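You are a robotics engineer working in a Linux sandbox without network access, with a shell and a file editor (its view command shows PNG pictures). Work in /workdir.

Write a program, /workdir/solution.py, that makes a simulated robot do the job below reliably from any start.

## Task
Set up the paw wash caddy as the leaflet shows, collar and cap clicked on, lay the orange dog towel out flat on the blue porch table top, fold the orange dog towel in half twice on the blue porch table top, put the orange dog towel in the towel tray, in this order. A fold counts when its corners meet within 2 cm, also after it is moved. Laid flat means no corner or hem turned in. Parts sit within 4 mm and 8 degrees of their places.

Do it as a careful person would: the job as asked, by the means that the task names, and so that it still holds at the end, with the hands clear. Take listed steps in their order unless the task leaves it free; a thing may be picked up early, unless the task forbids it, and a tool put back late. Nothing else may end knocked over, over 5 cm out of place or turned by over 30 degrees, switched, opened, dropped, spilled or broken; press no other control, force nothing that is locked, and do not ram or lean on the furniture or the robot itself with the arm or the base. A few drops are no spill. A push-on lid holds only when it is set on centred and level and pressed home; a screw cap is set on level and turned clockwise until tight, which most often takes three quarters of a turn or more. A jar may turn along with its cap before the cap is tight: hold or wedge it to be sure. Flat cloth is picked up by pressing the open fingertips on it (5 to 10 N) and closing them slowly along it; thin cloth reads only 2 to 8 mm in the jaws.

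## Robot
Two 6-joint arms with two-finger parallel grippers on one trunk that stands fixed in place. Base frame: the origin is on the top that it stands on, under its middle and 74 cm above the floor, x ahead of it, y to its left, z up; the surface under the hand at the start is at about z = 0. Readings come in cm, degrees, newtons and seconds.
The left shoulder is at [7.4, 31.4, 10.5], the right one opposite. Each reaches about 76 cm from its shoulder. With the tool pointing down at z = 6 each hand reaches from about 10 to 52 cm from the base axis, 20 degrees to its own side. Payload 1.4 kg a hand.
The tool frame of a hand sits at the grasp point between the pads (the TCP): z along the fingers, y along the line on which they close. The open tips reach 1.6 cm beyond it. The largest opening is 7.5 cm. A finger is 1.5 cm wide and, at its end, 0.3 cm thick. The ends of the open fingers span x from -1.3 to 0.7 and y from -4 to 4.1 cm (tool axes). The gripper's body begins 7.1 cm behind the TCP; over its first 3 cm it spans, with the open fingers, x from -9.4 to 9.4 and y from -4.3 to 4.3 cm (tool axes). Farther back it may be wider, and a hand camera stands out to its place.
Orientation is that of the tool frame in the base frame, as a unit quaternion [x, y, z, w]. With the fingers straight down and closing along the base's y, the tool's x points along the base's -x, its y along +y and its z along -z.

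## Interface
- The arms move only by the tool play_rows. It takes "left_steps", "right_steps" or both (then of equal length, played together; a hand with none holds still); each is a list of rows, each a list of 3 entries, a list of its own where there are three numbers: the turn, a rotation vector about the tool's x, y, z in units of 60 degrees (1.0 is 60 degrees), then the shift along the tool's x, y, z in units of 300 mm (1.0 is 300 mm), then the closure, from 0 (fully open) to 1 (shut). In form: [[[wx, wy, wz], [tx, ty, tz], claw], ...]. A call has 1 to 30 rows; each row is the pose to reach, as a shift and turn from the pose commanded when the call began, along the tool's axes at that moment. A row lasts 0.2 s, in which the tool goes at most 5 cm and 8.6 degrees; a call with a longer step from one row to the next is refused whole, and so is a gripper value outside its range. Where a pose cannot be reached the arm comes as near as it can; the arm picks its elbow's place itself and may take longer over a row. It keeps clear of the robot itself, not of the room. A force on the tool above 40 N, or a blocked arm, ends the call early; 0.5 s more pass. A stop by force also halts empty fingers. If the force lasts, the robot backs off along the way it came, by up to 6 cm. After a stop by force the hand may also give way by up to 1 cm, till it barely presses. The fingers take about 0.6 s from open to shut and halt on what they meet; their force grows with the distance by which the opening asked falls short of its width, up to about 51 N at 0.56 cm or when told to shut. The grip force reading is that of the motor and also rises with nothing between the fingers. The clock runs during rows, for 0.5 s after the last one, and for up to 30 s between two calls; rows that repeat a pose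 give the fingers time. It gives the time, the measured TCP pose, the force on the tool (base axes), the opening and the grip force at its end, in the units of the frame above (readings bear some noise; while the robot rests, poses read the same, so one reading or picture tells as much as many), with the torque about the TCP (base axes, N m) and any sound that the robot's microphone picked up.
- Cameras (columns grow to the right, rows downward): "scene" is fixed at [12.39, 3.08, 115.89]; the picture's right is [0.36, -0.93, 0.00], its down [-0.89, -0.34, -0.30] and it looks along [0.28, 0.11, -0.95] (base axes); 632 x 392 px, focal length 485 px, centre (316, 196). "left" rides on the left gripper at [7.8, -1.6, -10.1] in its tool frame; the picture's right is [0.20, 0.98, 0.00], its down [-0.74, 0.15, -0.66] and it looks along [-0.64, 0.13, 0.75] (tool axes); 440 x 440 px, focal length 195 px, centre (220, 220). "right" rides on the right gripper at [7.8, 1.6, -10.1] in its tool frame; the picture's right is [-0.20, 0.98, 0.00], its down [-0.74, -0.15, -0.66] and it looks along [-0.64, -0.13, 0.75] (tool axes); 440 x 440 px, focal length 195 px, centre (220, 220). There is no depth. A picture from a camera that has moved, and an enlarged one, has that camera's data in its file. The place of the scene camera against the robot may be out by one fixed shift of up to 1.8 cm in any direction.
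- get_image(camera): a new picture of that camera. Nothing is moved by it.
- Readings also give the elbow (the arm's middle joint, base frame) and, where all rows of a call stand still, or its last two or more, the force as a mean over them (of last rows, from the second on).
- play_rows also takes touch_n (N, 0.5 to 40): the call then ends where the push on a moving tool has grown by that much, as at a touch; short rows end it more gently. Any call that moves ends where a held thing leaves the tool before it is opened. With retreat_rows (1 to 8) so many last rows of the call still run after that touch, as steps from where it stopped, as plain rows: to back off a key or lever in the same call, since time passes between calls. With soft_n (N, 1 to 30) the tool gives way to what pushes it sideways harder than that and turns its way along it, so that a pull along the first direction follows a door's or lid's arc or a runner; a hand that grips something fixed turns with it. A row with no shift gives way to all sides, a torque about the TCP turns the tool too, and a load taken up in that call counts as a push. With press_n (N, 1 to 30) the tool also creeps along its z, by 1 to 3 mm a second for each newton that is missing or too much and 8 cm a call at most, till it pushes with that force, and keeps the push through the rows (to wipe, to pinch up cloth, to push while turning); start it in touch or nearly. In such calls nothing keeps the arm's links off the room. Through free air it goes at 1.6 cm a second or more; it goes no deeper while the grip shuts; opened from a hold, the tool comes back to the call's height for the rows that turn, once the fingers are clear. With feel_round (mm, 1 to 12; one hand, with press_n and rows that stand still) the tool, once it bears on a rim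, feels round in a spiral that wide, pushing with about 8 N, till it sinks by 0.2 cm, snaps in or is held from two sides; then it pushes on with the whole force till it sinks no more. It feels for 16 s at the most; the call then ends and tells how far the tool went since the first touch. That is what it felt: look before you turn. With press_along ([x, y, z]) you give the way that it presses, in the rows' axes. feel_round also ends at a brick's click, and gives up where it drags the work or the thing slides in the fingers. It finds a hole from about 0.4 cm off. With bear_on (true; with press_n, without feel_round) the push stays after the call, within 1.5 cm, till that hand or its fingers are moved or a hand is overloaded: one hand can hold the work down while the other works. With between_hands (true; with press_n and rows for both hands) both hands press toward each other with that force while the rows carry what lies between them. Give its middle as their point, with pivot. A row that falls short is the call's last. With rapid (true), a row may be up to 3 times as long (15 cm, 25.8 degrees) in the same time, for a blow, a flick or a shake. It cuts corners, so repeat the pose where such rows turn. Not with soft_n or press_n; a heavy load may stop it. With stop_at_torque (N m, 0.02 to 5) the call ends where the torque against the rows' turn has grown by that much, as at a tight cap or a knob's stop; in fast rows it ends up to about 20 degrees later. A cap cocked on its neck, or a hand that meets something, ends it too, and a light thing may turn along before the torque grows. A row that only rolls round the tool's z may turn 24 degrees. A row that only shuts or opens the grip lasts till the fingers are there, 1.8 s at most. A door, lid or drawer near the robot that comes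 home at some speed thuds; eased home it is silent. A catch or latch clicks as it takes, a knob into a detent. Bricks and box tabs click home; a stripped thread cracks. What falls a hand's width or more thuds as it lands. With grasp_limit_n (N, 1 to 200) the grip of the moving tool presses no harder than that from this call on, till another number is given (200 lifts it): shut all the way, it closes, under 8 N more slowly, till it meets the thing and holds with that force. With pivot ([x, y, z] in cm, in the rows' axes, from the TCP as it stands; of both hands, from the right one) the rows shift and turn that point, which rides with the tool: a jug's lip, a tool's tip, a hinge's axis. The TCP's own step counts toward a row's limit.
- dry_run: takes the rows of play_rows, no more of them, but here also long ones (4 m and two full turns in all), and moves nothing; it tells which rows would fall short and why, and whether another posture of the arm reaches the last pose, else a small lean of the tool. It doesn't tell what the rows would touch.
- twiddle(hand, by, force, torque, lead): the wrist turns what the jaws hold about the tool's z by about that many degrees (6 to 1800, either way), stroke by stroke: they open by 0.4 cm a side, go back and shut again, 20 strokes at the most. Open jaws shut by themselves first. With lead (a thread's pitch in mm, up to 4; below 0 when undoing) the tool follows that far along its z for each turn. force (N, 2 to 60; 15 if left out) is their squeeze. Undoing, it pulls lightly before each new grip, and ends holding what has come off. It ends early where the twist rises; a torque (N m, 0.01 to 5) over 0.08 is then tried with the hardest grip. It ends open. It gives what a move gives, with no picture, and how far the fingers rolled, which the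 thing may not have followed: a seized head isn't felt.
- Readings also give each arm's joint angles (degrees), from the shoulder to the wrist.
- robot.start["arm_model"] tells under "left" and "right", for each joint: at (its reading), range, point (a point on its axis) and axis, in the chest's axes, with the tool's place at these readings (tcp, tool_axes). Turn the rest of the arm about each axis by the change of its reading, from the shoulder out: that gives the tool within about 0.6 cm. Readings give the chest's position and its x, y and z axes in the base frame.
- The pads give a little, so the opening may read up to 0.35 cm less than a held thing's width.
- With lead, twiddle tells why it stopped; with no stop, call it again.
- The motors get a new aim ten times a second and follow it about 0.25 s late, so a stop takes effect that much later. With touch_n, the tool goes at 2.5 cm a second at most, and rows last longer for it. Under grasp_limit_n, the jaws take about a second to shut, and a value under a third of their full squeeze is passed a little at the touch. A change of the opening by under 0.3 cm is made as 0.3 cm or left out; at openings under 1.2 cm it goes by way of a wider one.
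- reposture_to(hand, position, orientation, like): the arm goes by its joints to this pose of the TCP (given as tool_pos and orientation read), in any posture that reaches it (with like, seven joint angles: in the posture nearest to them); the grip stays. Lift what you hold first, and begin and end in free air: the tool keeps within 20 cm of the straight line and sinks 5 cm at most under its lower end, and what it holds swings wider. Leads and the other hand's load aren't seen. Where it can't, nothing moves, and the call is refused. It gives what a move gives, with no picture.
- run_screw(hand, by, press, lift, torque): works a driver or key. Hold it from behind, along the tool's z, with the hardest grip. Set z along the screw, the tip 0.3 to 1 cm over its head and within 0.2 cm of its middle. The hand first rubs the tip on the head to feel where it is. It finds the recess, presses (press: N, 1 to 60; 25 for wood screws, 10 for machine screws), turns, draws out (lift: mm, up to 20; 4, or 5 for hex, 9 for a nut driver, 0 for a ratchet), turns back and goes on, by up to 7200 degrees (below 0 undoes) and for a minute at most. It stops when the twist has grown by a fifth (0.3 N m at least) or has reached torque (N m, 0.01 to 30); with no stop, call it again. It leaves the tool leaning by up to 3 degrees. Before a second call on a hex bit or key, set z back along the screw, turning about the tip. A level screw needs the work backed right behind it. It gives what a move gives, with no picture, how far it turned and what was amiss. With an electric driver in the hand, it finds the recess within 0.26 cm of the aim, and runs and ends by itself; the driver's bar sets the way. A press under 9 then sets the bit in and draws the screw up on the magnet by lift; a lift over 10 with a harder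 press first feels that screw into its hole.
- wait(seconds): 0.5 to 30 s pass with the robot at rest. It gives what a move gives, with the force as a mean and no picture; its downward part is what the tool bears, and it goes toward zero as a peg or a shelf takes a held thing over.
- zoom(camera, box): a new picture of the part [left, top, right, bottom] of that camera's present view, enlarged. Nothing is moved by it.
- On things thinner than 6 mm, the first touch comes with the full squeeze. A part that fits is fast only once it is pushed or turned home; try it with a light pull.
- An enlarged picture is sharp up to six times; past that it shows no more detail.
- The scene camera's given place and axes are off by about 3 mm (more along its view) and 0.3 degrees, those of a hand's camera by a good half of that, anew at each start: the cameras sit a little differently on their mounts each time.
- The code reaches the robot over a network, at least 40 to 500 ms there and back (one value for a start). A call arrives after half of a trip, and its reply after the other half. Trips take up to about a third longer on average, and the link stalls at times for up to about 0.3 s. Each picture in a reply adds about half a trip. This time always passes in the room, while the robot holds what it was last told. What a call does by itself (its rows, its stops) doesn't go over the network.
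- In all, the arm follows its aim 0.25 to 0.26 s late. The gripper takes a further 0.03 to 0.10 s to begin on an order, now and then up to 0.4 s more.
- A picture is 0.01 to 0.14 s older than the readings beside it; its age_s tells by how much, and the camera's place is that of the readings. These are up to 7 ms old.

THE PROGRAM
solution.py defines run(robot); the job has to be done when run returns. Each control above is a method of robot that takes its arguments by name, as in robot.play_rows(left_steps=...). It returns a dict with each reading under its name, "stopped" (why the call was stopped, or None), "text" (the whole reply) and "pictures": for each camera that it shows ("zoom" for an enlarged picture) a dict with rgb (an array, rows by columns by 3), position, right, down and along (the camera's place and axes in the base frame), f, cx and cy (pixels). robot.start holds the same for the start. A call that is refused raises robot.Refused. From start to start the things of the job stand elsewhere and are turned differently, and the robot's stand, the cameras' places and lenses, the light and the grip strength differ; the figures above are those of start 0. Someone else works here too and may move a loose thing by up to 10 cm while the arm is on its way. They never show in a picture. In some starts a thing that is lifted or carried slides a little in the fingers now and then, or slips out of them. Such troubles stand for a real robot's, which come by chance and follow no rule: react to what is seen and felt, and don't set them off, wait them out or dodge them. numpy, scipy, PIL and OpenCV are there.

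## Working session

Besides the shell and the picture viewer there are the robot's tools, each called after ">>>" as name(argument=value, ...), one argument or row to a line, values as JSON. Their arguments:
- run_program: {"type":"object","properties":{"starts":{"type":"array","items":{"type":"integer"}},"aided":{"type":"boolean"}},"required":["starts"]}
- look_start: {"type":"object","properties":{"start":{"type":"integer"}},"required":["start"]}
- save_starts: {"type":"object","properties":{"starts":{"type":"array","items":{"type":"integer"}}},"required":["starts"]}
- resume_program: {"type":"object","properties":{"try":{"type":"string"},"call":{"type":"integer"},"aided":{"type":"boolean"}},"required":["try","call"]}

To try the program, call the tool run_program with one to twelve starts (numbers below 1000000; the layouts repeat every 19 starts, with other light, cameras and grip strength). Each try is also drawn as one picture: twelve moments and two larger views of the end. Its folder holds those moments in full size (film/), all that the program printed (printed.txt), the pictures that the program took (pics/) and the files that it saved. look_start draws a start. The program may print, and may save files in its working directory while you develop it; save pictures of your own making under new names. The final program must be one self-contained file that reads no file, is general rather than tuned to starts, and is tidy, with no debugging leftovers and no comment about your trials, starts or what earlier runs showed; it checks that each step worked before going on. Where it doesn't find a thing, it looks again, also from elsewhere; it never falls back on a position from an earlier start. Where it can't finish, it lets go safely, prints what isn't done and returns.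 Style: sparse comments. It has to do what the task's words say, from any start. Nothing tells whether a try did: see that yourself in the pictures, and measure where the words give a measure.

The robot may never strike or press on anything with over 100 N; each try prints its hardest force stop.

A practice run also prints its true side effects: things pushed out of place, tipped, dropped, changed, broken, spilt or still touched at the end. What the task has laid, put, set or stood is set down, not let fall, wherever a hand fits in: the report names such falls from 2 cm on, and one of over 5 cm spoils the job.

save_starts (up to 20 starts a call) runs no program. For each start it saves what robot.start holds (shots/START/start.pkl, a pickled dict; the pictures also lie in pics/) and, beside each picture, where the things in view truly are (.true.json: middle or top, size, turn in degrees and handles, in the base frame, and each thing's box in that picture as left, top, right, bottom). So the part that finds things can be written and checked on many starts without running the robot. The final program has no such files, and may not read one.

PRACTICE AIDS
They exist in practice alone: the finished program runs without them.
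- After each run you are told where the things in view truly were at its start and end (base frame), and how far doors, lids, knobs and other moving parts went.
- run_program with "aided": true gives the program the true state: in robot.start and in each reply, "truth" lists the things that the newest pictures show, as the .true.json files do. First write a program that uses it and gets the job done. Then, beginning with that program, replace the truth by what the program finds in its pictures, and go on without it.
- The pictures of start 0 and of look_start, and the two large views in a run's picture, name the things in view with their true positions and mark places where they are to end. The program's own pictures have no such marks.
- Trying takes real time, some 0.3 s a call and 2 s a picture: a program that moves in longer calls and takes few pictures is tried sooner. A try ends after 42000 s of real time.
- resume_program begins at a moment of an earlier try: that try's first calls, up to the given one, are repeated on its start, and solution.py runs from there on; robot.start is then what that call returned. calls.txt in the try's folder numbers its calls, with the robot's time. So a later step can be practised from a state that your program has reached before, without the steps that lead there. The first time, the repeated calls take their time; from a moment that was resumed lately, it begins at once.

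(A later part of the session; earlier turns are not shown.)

>>> resume_program(
  try="062_start104",
  call=135,
  aided=true,
)

```text
refused: try: one of 143_start150, 143_start143, 143_start151, 143_start152, 143_start148, 143_start145, 143_start144, 143_start153, 143_start142, 143_start147, 143_start149, 144_start146
```

```bash
cd /workdir && cat src/n_fit.py
```

```text
# For each part: what it goes on, the height of its foot there, and the height at which it enters.
SEATS = {'washer': (None, CADDY_FLOOR, CADDY_TOP), 'liner': ('washer', 0.3, 8.2), 'collar': ('washer', 6.85, 8.2),
         'soap': (None, CADDY_FLOOR, CADDY_TOP), 'brush': (None, CADDY_FLOOR, CADDY_TOP),
         'balm': (None, CADDY_FLOOR, CADDY_TOP), 'cap': ('balm', 5.8, 7.5)}
LIDS = ('collar', 'cap')
SQUEEZE = {'liner': 11, 'cap': 30}
# Parts go in aslant, from a little behind their seats, so that their lowest edge finds the way.
LEAN = {'collar': 8.0, 'cap': 16.0}
BEHIND = {'collar': 0.3, 'cap': 0.35}
# For hollow parts: a radius on the wall of the open end, and one within it.
MOUTHS = {'washer': (2.49, 1.4), 'liner': (1.96, 1.1), 'collar': (2.82, 2.25), 'cap': (1.16, 0.65)}
SCAN_SPOTS = [(-35, 23, 19, 14), (0, 21, 19, 14), (40, 23, 19, 14), (25, 34, 19, 20), (-20, 34, 19, 20)]


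class Fitter(Worker):
    """Puts the caddy's parts together with the left hand."""

    def __init__(self, robot):
        super().__init__(robot)
        self.places = {}
        self.held = None
        self.squash = 0.0
        self.done = []

    def note(self, name, T):
        part = PARTS[name]
        self.places[name] = T
        self.posts[name] = (T[0, 3], T[1, 3], part.radius, T[2, 3] + part.height)
        if self.lies(name):
            self.posts[name] = [(*c[:2], part.radius, 2 * part.radius) for c in part.balls(T)[0]]

    def lies(self, name):
        return self.places[name][2, 2] < 0.5

    def forget(self, name):
        self.places.pop(name, None)
        self.posts.pop(name, None)

    def blockers(self):
        return join(self.robot_balls(), *[PARTS[name].balls(T) for name, T in self.places.items()])

    def loose(self):
        return [name for name in PARTS if name not in self.filled and not (self.held and self.held[0] == name)]

    def hold(self, name, grip):
        self.held = name and (name, grip)
        self.load[self.left] = PARTS[name].balls(grip) if name else NOTHING

    def mask(self, *but):
        """A test for points hidden by the robot, the caddy or parts other than these."""
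        balls = join(*[b for arm in self.arms for b in (self.hand(arm, loaded=False), arm.links())])
        others = {name: T for name, T in self.places.items() if name not in but}
        if self.held and self.held[0] not in but:
            others[self.held[0]] = self.left.pose() @ self.held[1]

        def test(view, X):
            out = hidden(view, X, balls)
            for name, T in others.items():
                if np.linalg.norm(T[:2, 3] - X[:, :2].mean(0)) < 25:
                    out |= PARTS[name].covers(T, view.eye, X, 0.15)
            way = view.eye - X
            at = apply(inv(self.caddy), X + way * ((CADDY_TOP - X[:, 2]) / way[:, 2])[:, None])
            return out | (X[:, 2] < CADDY_TOP + 0.1) & (np.abs(at[:, :2]).max(1) < CADDY_SIDE / 2 + 0.3)
        return test

    @staticmethod
    def ends(name, T):
        return apply(T, [(0, 0, 0), (0, 0, PARTS[name].height)])

    def overview(self):
        return [self.evidence(None, grid((20, 58), (y - 19, y + 19), 19, 5.0), 2) for y in (14, 48)]

    def scan(self, upset=False):
        """Finds every loose part, with the scene camera and the left hand's camera. After an upset some may lie."""
        arm = self.left
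        for attempt in range(3):
            self.posts['unknown'] = PARTS_BLANKET
            views = []
            for bearing, radius, height, pitch in SCAN_SPOTS:
                bearing += (0, 14, -14)[attempt]
                self.travel(arm, arm.ik(hand_pose(arm.base + radius * toward(bearing) + height * UP, bearing, pitch)))
                views.append(self.evidence(arm))
            self.park([arm], PARTS_AREA)
            views += self.overview()
            for name in self.filled:
                for e in views:
                    e.explain(PARTS[name], self.places[name])
            spots = grid((14, 62), (-12, 72), 0.6)
            spots = spots[np.abs(apply(inv(self.caddy), spots)[:, :2]).max(1) > CADDY_SIDE / 2 + 0.5]
            missing = []
            for name in self.loose():
                self.forget(name)
                spot, score = search_standing(views, PARTS[name], spots)
                T = upright(spot)
                dbg('scan', name, spot, round(score, 2))  #DBG
                if upset or attempt:
                    fallen, rival = search_lying(views, PARTS[name], spots)
                    dbg('scan lying', name, fallen[:3, 3], heading(fallen[:3, 2]), round(rival, 2))  #DBG
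                    if rival > score + 0.05:
                        T, score = fallen, rival
                if score < 0.55 - 0.08 * attempt:
                    missing.append(name)
                    continue
                self.note(name, T)
                for e in views:
                    e.explain(PARTS[name], self.places[name])
            self.posts['towel'] = carve(views, 'towel', (20, 64), (-26, 30), 8)
            self.fence_caddy()
            if not missing:
                del self.posts['unknown']
                return
        raise Failed('not found: ' + ', '.join(missing))

    def fence_caddy(self):
        self.posts['caddy'] = np.c_[apply(self.caddy, grid((-6, 6), (-6, 6), 2))[:, :2], [(1.8, CADDY_TOP)] * 49]
        for name in self.filled:
            self.note(name, upright(self.seat(name)[0]))

    def undisturbed(self):
        """Tells if no loose part is seen to be missing from its place."""
        views = self.overview() + [self.evidence(self.left)]
        for name in self.loose():
            own = [copy.copy(e) for e in views]
            for e in own:
                e.free = e.free.copy()
                for other, T in self.places.items():
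                    if other != name:
                        e.explain(PARTS[other], T)
            T = self.places[name]
            score, seen = rate_all(own, PARTS[name], T[:3, :3], T[:3, 3] + grid((-0.6, 0.6), (-0.6, 0.6), 0.6))
            if seen.min() > 0.5 and score.max() < 0.2:
                dbg('gone', name, score.max(), seen.min())  #DBG
                return False
        return True

    def seat(self, name):
        """Where a part's foot is to end, and the height at which it enters."""
        base, depth, rim = SEATS[name]
        if base is None:
            return apply(self.caddy, HOLES[name][:2] + (depth,)), rim
        return apply(self.places[base], depth * UP), self.places[base][2, 3] + rim

    @staticmethod
    def span(name):
        return min(OPEN, 2 * PARTS[name].radius + 1.8)

    @staticmethod
    def stance(foot, yaw, lean=0.0):
        """The pose of a part that faces along yaw, with its foot swung ahead by lean."""
        return frame(foot, turn([0, 0, np.radians(yaw)]) @ turn([0, -np.radians(lean), 0]))

    @staticmethod
    def grip_pose(name, pitch):
        """The hand's pose in the axes of the part; the pads' lowest corners come to lie by its axis."""
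        part, t = PARTS[name], np.radians(pitch)
        back = 0.8 * (1.6 * np.sin(t) - 0.5 * np.cos(t))
        return hand_pose(vec(-back, 0, part.grip), 0, pitch)

    def grasps(self, name, foot, grip, lift, ignore, lean=0, margin=6):
        """Ways for the hand to hold a part that stands at `foot`, best first: (rating, yaw)."""
        arm, out = self.left, []
        others = join(NOTHING, *[PARTS[other].balls(T) for other, T in self.places.items() if other not in ignore])
        for swing in range(-100, 101, 10):
            yaw = arm.bearing(foot) + swing
            q = arm.ik(self.stance(foot, yaw) @ grip, margin=margin * (3 if lean > 0 else 1))
            high = None if q is None else arm.ik(self.stance(foot + lift * UP, yaw, lean) @ grip, q, margin=margin - 1)
            if high is not None:
                path = [q, (q + high) / 2, high]
                room = self.clear(arm, path, self.span(name), ignore + ['towel'])
                room = min(room, self.clear(arm, path, self.span(name), ignore) + 1.0)
                hides = hidden(self.cameras['left'].at(arm.camera(q)), foot + PARTS[name].skin[0], others).mean()
                out.append((min(room, 1.5) - 3 * max(0, 0.5 - room) - 0.006 * abs(swing) - 1.5 * hides, yaw))
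        return sorted(out, reverse=True)

    def ways_in(self, name, grip, lean, margin=6):
        foot, rim = self.seat(name)
        base = [SEATS[name][0], 'liner'] if SEATS[name][0] else []
        return self.grasps(name, foot, grip, rim - foot[2] + 2.0, [name] + base, lean, margin)

    def plan(self, name, upended):
        """The pitch and heading of the hand for taking a part, so that it can also set it in, or else tip it over."""
        options = []
        for pitch in range(20, 49, 4):
            take = self.grasps(name, self.places[name][:3, 3], self.grip_pose(name, pitch), 5, [name])
            put = take and self.ways_in(name, self.grip_pose(name, pitch - 2), LEAN.get(name, -11.0))
            if put or take and upended:
                options.append((take[0][0] + (0.15 * pitch if upended else put[0][0] - 0.02 * pitch), pitch, take[0][1]))
        if not options:
            raise Failed(f'the {name} is out of reach')
        dbg('plan', name, np.array(max(options)))  #DBG
        return max(options)[1:]

    def fit_loose(self, view, name, T, slack=0.6):
        """A part on the table as it shows near the pose T, and the share of its edges that matched."""
        spread = (0.05, 1, 1, 8, 0, 0) if T[2, 2] < 0.5 else (1, 1, 0.05, 0, 0, 0)
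        return fit_part(view, PARTS[name], T, spread, self.mask(name), slack)[:2]

    def sight_part(self, name, reach=0.0):
        """Looks at a part on the table with the hand's camera. Notes its pose and tells if it is there."""
        part, T = PARTS[name], self.places[name]
        e = self.evidence(self.left, self.ends(name, T), part.radius + 1 + reach)
        for other, place in self.places.items():
            if other != name and np.linalg.norm(place[:2, 3] - e.view.eye[:2]) < np.linalg.norm(T[:2, 3] - e.view.eye[:2]):
                e.explain(PARTS[other], place)
        near = self.ends(name, T).mean(0) * [1, 1, 0] + grid((-reach, reach), (-reach, reach), 0.3)
        if reach and self.lies(name):
            T = search_lying([e], part, near, heading(T[:3, 2]) + vec(-15, 0, 15))[0]
        elif reach:
            T = upright(search_standing([e], part, near)[0])
        T, matched = self.fit_loose(e.view, name, T)
        score = rate_all([e], part, T[:3, :3], T[None, :3, 3])[0][0]
        dbg('see', name, T[:3, 3] - self.places[name][:3, 3], round(matched, 2), round(score, 2))  #DBG
        dbg_part('see_' + name, e.view, [(part, T)])  #DBG
        if matched < (0.3 if score > 0.55 else 0.45) or score < (0.25 if reach else 0.05):
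            return False
        self.note(name, T)
        return True

    def holds(self):
        return bool(self.held) and self.left.claw > 0.9 and self.left.opening > PARTS[self.held[0]].width - 1.0

    def sight_held(self):
        """Fits the held part anew, as it may have slid or swung in the fingers."""
        arm, (name, grip) = self.left, self.held
        part, T = PARTS[name], arm.pose() @ grip
        if not self.holds():
            raise Failed(f'the {name} slipped out of the fingers')
        e = self.evidence(arm, self.ends(name, T), part.radius + 2)
        centre, guesses = apply(T, part.grip * UP), []
        slides = grid((-1.5, 1.5), (-2.4, 2.4), 0.3)[:, [0, 2, 1]]
        for swing in range(-42, 43, 3):
            R = T[:3, :3] @ turn([0, np.radians(swing), 0])
            spots = centre + (slides - part.grip * UP) @ R.T
            score = rate_all([e], part, R, spots)[0] - 0.01 * np.linalg.norm(slides, axis=1) - 0.001 * abs(swing)
            guesses.append((score.max(), frame(spots[score.argmax()], R)))
        mask, slid = self.mask(name), max(guesses, key=lambda g: g[0])[1]
        fits = [fit_part(e.view, part, G, (play, 0.03, play, 0.3, 3, 0), mask, 0.5, self.squash)
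                for G, play in ((T, 0.03), (T, 0.4), (slid, 0.4))]
        now = fits[np.argmax([f[1] for f in fits] - vec(0, 0.06, 0.08))][0]
        D = inv(T) @ now  #DBG
        dbg('held', name, D[:3, 3], tilt(D), np.array([f[1] for f in fits]), 'true', dbg_off(self, name, now))  #DBG
        dbg_part('held_' + name, e.view, [(part, now)])  #DBG
        self.hold(name, inv(arm.pose()) @ now)

    @staticmethod
    def is_open(view, name, T, end):
        """Tells if that end of a hollow part shows a dark mouth."""
        rim, within = (sample(tones(view.rgb)[..., 2], view.project(apply(T, ring(r, end * PARTS[name].height)[0])))
                       for r in MOUTHS[name])
        dbg('end', end, np.percentile(rim - within, [10, 30, 50, 70, 90]), np.std(within), np.std(rim)); dbg_part('end%d' % (view.eye[1] * 10), view, [(PARTS[name], T)])  #DBG
        return np.median(rim - within) > 0.15

    def sight_lid(self, name):
        """Finds out from near by how a lid has come to rest. Tells if it stands on its head."""
        arm, part = self.left, PARTS[name]
        middle, views = self.ends(name, self.places[name]).mean(0), []
        for swing, slope, far in ((0, 85, 20), (50, 60, 18), (-50, 60, 18), (0, 55, 17), (25, 45, 20), (-25, 45, 20), (0, 55, 26)):
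            q = self.close_view(arm, middle, arm.bearing(middle) + swing, slope, far) if len(views) < 3 else None
            if q is not None:
                self.travel(arm, q, 0)
                views.append(self.evidence(arm, middle, part.radius + 4))
        if not views:
            raise Failed(f'the {name} lies out of sight')
        near = middle * [1, 1, 0] + grid((-4, 4), (-4, 4), 0.4)
        fallen = self.ends(name, search_lying(views, part, near)[0]).mean(0)
        guesses = [upright(search_standing(views, part, near)[0])] + [lying(fallen, yaw, part) for yaw in range(0, 360, 15)]
        fits = [[self.fit_loose(e.view, name, T, 1.2) for e in views] for T in guesses]
        dbg('lid', name, len(views), np.array([np.mean([f[1] for f in fit]) for fit in fits]), truth(name))  #DBG
        poses = [T for T, _ in max(fits, key=lambda fit: sum(matched for _, matched in fit))]
        self.note(name, poses[-1])
        return not self.lies(name) and np.mean([self.is_open(e.view, name, T, 1) for e, T in zip(views, poses)]) > 0.5

    def sight_end(self, name):
        """Looks at one end of a lying part; of the hollow ones, only that tells which end is the open one."""
        arm, part, T = self.left, PARTS[name], self.places[name]
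        options = []
        for end, swing, height in itertools.product((0, 1), (0, 30, -30, 55, -55), (10, 15, 20)):
            centre, out = self.ends(name, T)[end], (2 * end - 1) * T[:3, 2]
            q = arm.ik(hand_pose(centre + height * UP + 0.6 * (height - 13) * out, heading(-out) + swing, 25), margin=5)
            if q is not None and self.clear(arm, [q], OPEN) > 1.5:
                options.append((unit(arm.camera(q)[:3, 3] - centre) @ out - 0.01 * height, end, q))
< truncated lines 282-284 >
...o: o[0])
        self.travel(arm, q, 0)
        if not self.sight_part(name, 1.5):
            raise Failed(f'the {name} was moved')
        T = self.places[name]
        view = self.look(arm, self.ends(name, T)[end], part.radius + 1)
        if name in MOUTHS and self.is_open(view, name, T, end) != (end != (name in LIDS)):
            self.note(name, lying(self.ends(name, T).mean(0), heading(-T[:3, 2]), part))

    def pick_up(self, name):
        """Takes a lying part, if possible with the hand leaning so that it can stand the part up."""
        arm, part = self.left, PARTS[name]
        levels = [0.4 * part.height] if name in LIDS else [min(part.grip, part.height - 1.6), part.height / 2, 1.8]

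        def grasp(level, back, pitch, above):
            T = self.places[name]
            tip = apply(T, level * UP) * [1, 1, 0] + (max(0.4, part.radius - 1.3) + above) * UP
            return tip_pose(tip, hand_pose(tip, heading(T[:3, 2]) + back, pitch)[:3, :3])

        self.sight_end(name)
        options = []
        for way in itertools.product(levels, (0, 180), (0, 10, -10, 20, -30, -34, -26, 36)):
            path = [arm.ik(grasp(*way, above), margin=5) for above in (0, 3)]
            if all(q is not None for q in path):
                room = self.clear(arm, path, self.span(name), [name])
                stands = way[0] == levels[0] and (way[2] > 30 and name in LIDS if way[1] else way[2] < -20)
                options.append((min(room, 0.8) + stands - 0.005 * len(options), way))
        if not options or max(options)[0] < -0.5:
            raise Failed(f'the {name} lies out of reach')
        way = max(options)[1]
        dbg('lying plan', name, max(options))  #DBG
        self.travel(arm, self.upward(arm, arm.ik(grasp(*way, 3), margin=2), 2 * part.radius + 4.5), 1 - self.span(name) / OPEN)
        if not self.sight_part(name, 1.0):
            raise Failed(f'the {name} was moved')
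        self.move(arm, grasp(*way, 3), grasp(*way, 1), speed=1.5)
        self.arrive(arm, grasp(*way, 0), UP)
        self.close_on(name, self.places[name] @ frame(0, about(UP, way[1])), (0.06, 0.5, 0.5, 4, 0.7))

    def close_on(self, name, T, spread):
        """Grips a part whose pose is about T, and lifts it."""
        arm, part = self.left, PARTS[name]
        self.grip(arm, 0, 1, grasp_limit_n=SQUEEZE.get(name, 40))
        dbg('grip', arm.opening, part.width, _STATE['reply']['left_gripper_force'])  #DBG
        if abs(arm.opening - part.width) > 0.9:
            raise Failed(f'the fingers missed the {name}')
        view = self.look(arm, self.ends(name, T), part.radius + 1)
        T, matched, self.squash = fit_part(view, part, T, spread + (4 if name in SQUEEZE else 1,), self.mask(name))
        dbg('gripped', T[:3, 3] - self.places[name][:3, 3], tilt(T), round(matched, 2), round(self.squash, 1), dbg_off(self, name, T))  #DBG
        dbg_part('gripped_' + name, view, [(part, T)])  #DBG
        self.hold(name, inv(arm.pose()) @ T)
        self.forget(name)
        self.move(arm, shifted(arm.pose(), 3 * UP), speed=1.5)
        self.sight_held()

    def take(self, name, wary):
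        """Takes a part; one that has fallen over is stood up first, a quarter turn at a time."""
        for attempt in range(5):
            upended = name in LIDS and (self.lies(name) or not wary) and self.sight_lid(name)
            if self.lies(name):
                self.pick_up(name)
            else:
                self.take_standing(name, wary, upended)
                if not upended:
                    return
                self.hold(name, self.held[1] @ lying(np.zeros(3), 0, PARTS[name], 180))
            self.set_down()
            wary = False
        raise Failed(f'the {name} could not be stood up')

    def take_standing(self, name, wary, upended):
        arm, part = self.left, PARTS[name]
        pitch, yaw = self.plan(name, upended)

        def grasp(above=0.0):
            return self.stance(self.places[name][:3, 3] * [1, 1, 0] + above * UP, yaw) @ self.grip_pose(name, pitch)

        above = min(5.0, part.height - part.grip + 3.2)
        self.travel(arm, arm.ik(grasp(above), margin=2), 1 - self.span(name) / OPEN)
        if not self.sight_part(name, 1.5) or wary and not self.undisturbed():
            raise Failed('a part was moved')
        self.move(arm, grasp(above), grasp(1.0), speed=1.5)
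        for attempt in range(3):
            self.arrive(arm, grasp(), UP)
            if not self.sight_part(name) and wary:
                raise Failed(f'the {name} was moved')
            off = apply(inv(grasp()), arm.pose()[:3, 3])
            dbg('at grasp', off, gap(arm.pose(), grasp())[1])  #DBG
            if abs(off[1]) < 0.2 and np.linalg.norm(off) < 0.35:
                break
        self.close_on(name, self.stance(self.places[name][:3, 3], yaw), (0.5, 0.5, 0.06, 0.7, 0.7))

    def aim_at(self, name):
        """One look at the held part and its seat. Gives the seat as the hand's camera has it."""
        arm, base = self.left, SEATS[name][0]
        foot, rim = self.seat(name)
        self.sight_held()
        if base is None:
            view = self.look(arm, self.outline('caddy'), 1)
            fits = [fit_mark(view, self.marks['caddy'], shifted(self.caddy, d), self.blockers(), (0.6, 0.6, 0.3, 0.5, 0.5, 1))
                    for d in [0] + [0.6 * toward(a) for a in (0, 90, 180, 270)]]
            C, _, matched = fits[np.argmax([f[2] for f in fits] + vec(0.08, 0, 0, 0, 0))]
            seen = apply(C, HOLES[name][:2] + (CADDY_TOP,))
            dbg_part('caddy', view, [(self.marks['caddy'], C)])  #DBG
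        else:
            view = self.look(arm, self.ends(base, self.places[base]), PARTS[base].radius + 1)
            B, matched, _ = fit_part(view, PARTS[base], self.places[base], (0.5, 0.5, 0.1, 0.3, 0.3, 0), self.mask(base))
            seen = apply(B, SEATS[name][2] * UP)
            dbg_part('base', view, [(PARTS[base], B)])  #DBG
        dbg('seat', seen - [foot[0], foot[1], rim], round(matched, 2))  #DBG
        if matched < 0.3:
            raise Failed(f'the place for the {name} is not where it was')
        return seen

    def put(self, name):
        arm, part = self.left, PARTS[name]
        foot, rim = self.seat(name)
        mouth, depth = vec(foot[0], foot[1], rim), rim - foot[2]
        for less, margin in ((0, 8), (2, 8), (4, 8), (6, 5), (8, 3)):
            lean = LEAN.get(name, less - 11.0)
            ways = self.ways_in(name, inv(self.held[1]), lean, min(margin, 5) if name in LIDS else margin)
            if ways:
                break
        else:
            self.set_down()
            raise Failed(f'the place for the {name} is out of reach')
        yaw = ways[0][1]
        ahead = toward(yaw)

        def tool(height, forward=0.0, lean=0.0):
            """The hand's pose for the part's foot at this height over the mouth, its foot swung ahead by lean."""
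            return self.stance(mouth + height * UP + forward * ahead, yaw, lean) @ inv(self.held[1])

        def offset():
            off = (arm.pose() @ self.held[1])[:3, 3] - mouth
            return vec(off @ ahead, off @ np.cross(UP, ahead), off[2])

        dip = part.radius * np.sin(np.radians(abs(lean)))
        start = 1.2 * (name == 'collar') + 0.7 + dip
        self.travel(arm, arm.ik(tool(start + 1.2, -0.15, lean), margin=2))
        mouth = self.aim_at(name)
        self.heard = ''
        for attempt, aside in enumerate((0, 0, 0.12, -0.12)):
            behind, beyond = -BEHIND.get(name, 0.15) - 0.12 * attempt, 0.15 * (attempt + 1)
            for _ in range(4):
                self.arrive(arm, tool(start, behind, lean), UP)
                mouth = self.aim_at(name) + aside * np.cross(UP, ahead)
                dbg('hover', offset(), tilt(arm.pose() @ self.held[1]))  #DBG
                if abs(offset()[0] - behind) < 0.15 and abs(offset()[1]) < 0.1:
                    break
            inside = min(1.5, depth - 0.2)
            for T in (tool(-0.1 if name == 'cap' else dip, behind, lean), tool(-dip - 0.2, beyond, lean),
                      tool(-inside, 0.7 * beyond, 0.3 * lean * (name not in LIDS))):
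                self.move(arm, T, speed=0.6)
                dbg('in', offset(), tilt(arm.pose() @ self.held[1]), arm.aim - arm.q)  #DBG
            self.sight_held()
            dbg('entered?', offset(), tilt(arm.pose() @ self.held[1]))  #DBG
            if offset()[2] < -0.55 * inside:
                break
            self.move(arm, shifted(arm.pose(), (start + 0.5 - offset()[2]) * UP), speed=1.0)
        else:
            raise Failed(f'the {name} does not go in')
        low = -depth - 0.2 + 1.3 * (name == 'liner')
        self.move(arm, tool(max(low, -inside - 1)), tool(low), speed=0.8)
        self.sight_held()
        dbg('in', offset(), tilt(arm.pose() @ self.held[1]), 'want', low)  #DBG
        if offset()[2] > low + 1.3:
            raise Failed(f'the {name} does not go all the way in')
        if name in LIDS:
            self.press(mouth)
            dbg('in', offset(), tilt(arm.pose() @ self.held[1]), 'want', -depth)  #DBG
        self.filled.append(name)
        self.release(upright(foot))
        for attempt in range(3):
            view = self.look(arm, self.ends(name, self.places[name]), part.radius + 1)
            S, matched, _ = fit_part(view, part, self.places[name], (0.4, 0.4, 0.4, 2, 2, 0), self.mask(name))
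            dbg('SEATED', name, S[:3, 3] - foot, tilt(S), round(matched, 2), self.heard, dbg_off(self, name, upright(foot)))  #DBG
            dbg_part('seated_' + name, view, [(part, S)])  #DBG
            if matched > 0.25:
                return
            self.follow(arm, [self.upward(arm, arm.q, arm.pose()[2, 3] + 2)])
        self.filled.remove(name)
        raise Failed(f'the {name} is not seen in its place')

    def press(self, point):
        """Presses straight down at a point, ever harder, till something clicks."""
        arm = self.left
        T, rest, trim = arm.pose(), arm.aim.copy(), 0
        for force in range(4, 41, 4):
            now = arm.pose()
            off = np.r_[(T[:3, 3] - now[:3, 3]) * [1, 1, 0], np.degrees(turn_of(T[:3, :3] @ now[:3, :3].T))]
            trim = trim + 0.5 * np.linalg.solve(arm.jacobian(arm.q, now[:3, 3]), off)
            aim = rest + trim + arm.strain(arm.q, point, -force * UP)
            reply = self.play({arm: self.split(arm, [aim], 1.0)})
            dbg('press', force, arm.pose()[:3, 3] - T[:3, 3], gap(T, arm.pose())[1], arm.force, arm.aim - arm.q, self.heard)  #DBG
            if 'snap' in self.heard or 'click' in self.heard or reply['stopped']:
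                break
        self.play({arm: self.split(arm, [arm.q.copy()], 1.5)})
        if 'snap' not in self.heard and 'click' not in self.heard:
            raise Failed(f'the {self.held[0]} did not click on')

    def set_down(self):
        """Stands the held part on a free spot of the table; if the hand can't, it lays it across its reach.
        A lid may be let go aslant, as it settles by itself."""
        arm, (name, grip) = self.left, self.held
        part, spots = PARTS[name], grid((26, 41), (14, 56), 3)
        posts = np.vstack([post for key, post in self.posts.items() if key != 'unknown'])
        room = (np.hypot(*(spots[:, None, :2] - posts[:, :2]).T).T - posts[:, 2]).min(1)
        centres, radii = hand_balls(arm, arm.opening)
        options = []
        for rest, slant in itertools.product((0, 90, -90, 180), (0, 12, -12, 24, -24) if name in LIDS else (0,)):
            low = apply(lying(spots[0], 0, part, rest + slant) @ inv(grip), centres)[:, 2] - radii
            if (low < np.interp(centres[:, 2], [-6, 0], [0.6, 0])).any() or rest and abs(slant) > 12:
                continue
            for k, swing in itertools.product(np.argsort(-room)[:12], range(-105, 106, 15)):
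                T, settled = (lying(spots[k], arm.bearing(spots[k]) + swing, part, tipped) for tipped in (rest + slant, rest))
                path = [arm.ik(shifted(T, z * UP) @ inv(grip), margin=5) for z in (0, 6)]
                if all(q is not None for q in path):
                    gain = {0: 5, 180: -12}.get(rest, -0.1 * abs(abs(swing) - 90) * (name not in LIDS)) - 0.02 * abs(slant)
                    options.append((gain + min(3, self.clear(arm, path, self.span(name), ['unknown'])) * 3 + 0.2 * min(room[k], 9)
                                    - 0.005 * abs(swing), T, settled))
        if not options:
            raise Failed(f'there is no room to set the {name} down')
        _, T, settled = max(options, key=lambda o: o[0])
        dbg('set down', T[:3, 3], T[:3, 2], max(o[0] for o in options))  #DBG
        self.travel(arm, arm.ik(shifted(T, 4 * UP) @ inv(grip)))
        for z in (1.5, -0.1):
            self.sight_held()
            self.move(arm, shifted(T, z * UP) @ inv(self.held[1]), speed=0.8)
        self.sight_held(); dbg('down', (arm.pose() @ self.held[1])[:3, 2:].T)  #DBG
        self.release(settled)

    def release(self, T):
        """Lets go of the held part, whose pose is about T, and lifts the hand off it."""
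        arm, (name, grip) = self.left, self.held
        part = PARTS[name]
        self.note(name, frame(np.r_[(arm.pose() @ grip)[:2, 3], T[2, 3]], T[:3, :3]))
        self.grip(arm, self.span(name), 3)
        self.hold(None, None)
        self.move(arm, shifted(arm.pose(), (3 + (part.radius if self.lies(name) else part.height - part.grip)) * UP), speed=1.5)

    def recover(self):
        """Lifts the hand clear and finds out anew where things are."""
        arm = self.left
        if not arm.synced:
            self.sync(arm)
        if not self.holds():
            self.hold(None, None)
            self.grip(arm, min(OPEN, max(arm.opening + 1.5, 4)))
        self.follow(arm, [self.upward(arm, arm.q, h) for h in np.linspace(arm.pose()[2, 3], 19, 8)], 2.0)
        self.posts['unknown'] = PARTS_BLANKET
        self.park([arm], PARTS_AREA)
        if self.moved('caddy'):
            self.fence_caddy()
        if self.held:
            del self.posts['unknown']
        else:
            self.scan(True)

    def assemble(self):
        self.scan()
        for name in PARTS:
            for attempt in range(7):
                try:
                    if self.held and attempt % 3 == 2:
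                        self.set_down()
                    if not self.held:
                        self.take(name, attempt == 0)
                    self.put(name)
                    break
                except Failed as why:
                    dbg('FAILED', name, why)  #DBG
                    dbg_img('failed', self.look(self.left).rgb)  #DBG
                    dbg_keep(self, 'failed')  #DBG
                    print(f'Fitting the {name} goes on after this:', why)
                    if name in self.filled:
                        break
                    if attempt == 6:
                        raise
                    self.recover()
```

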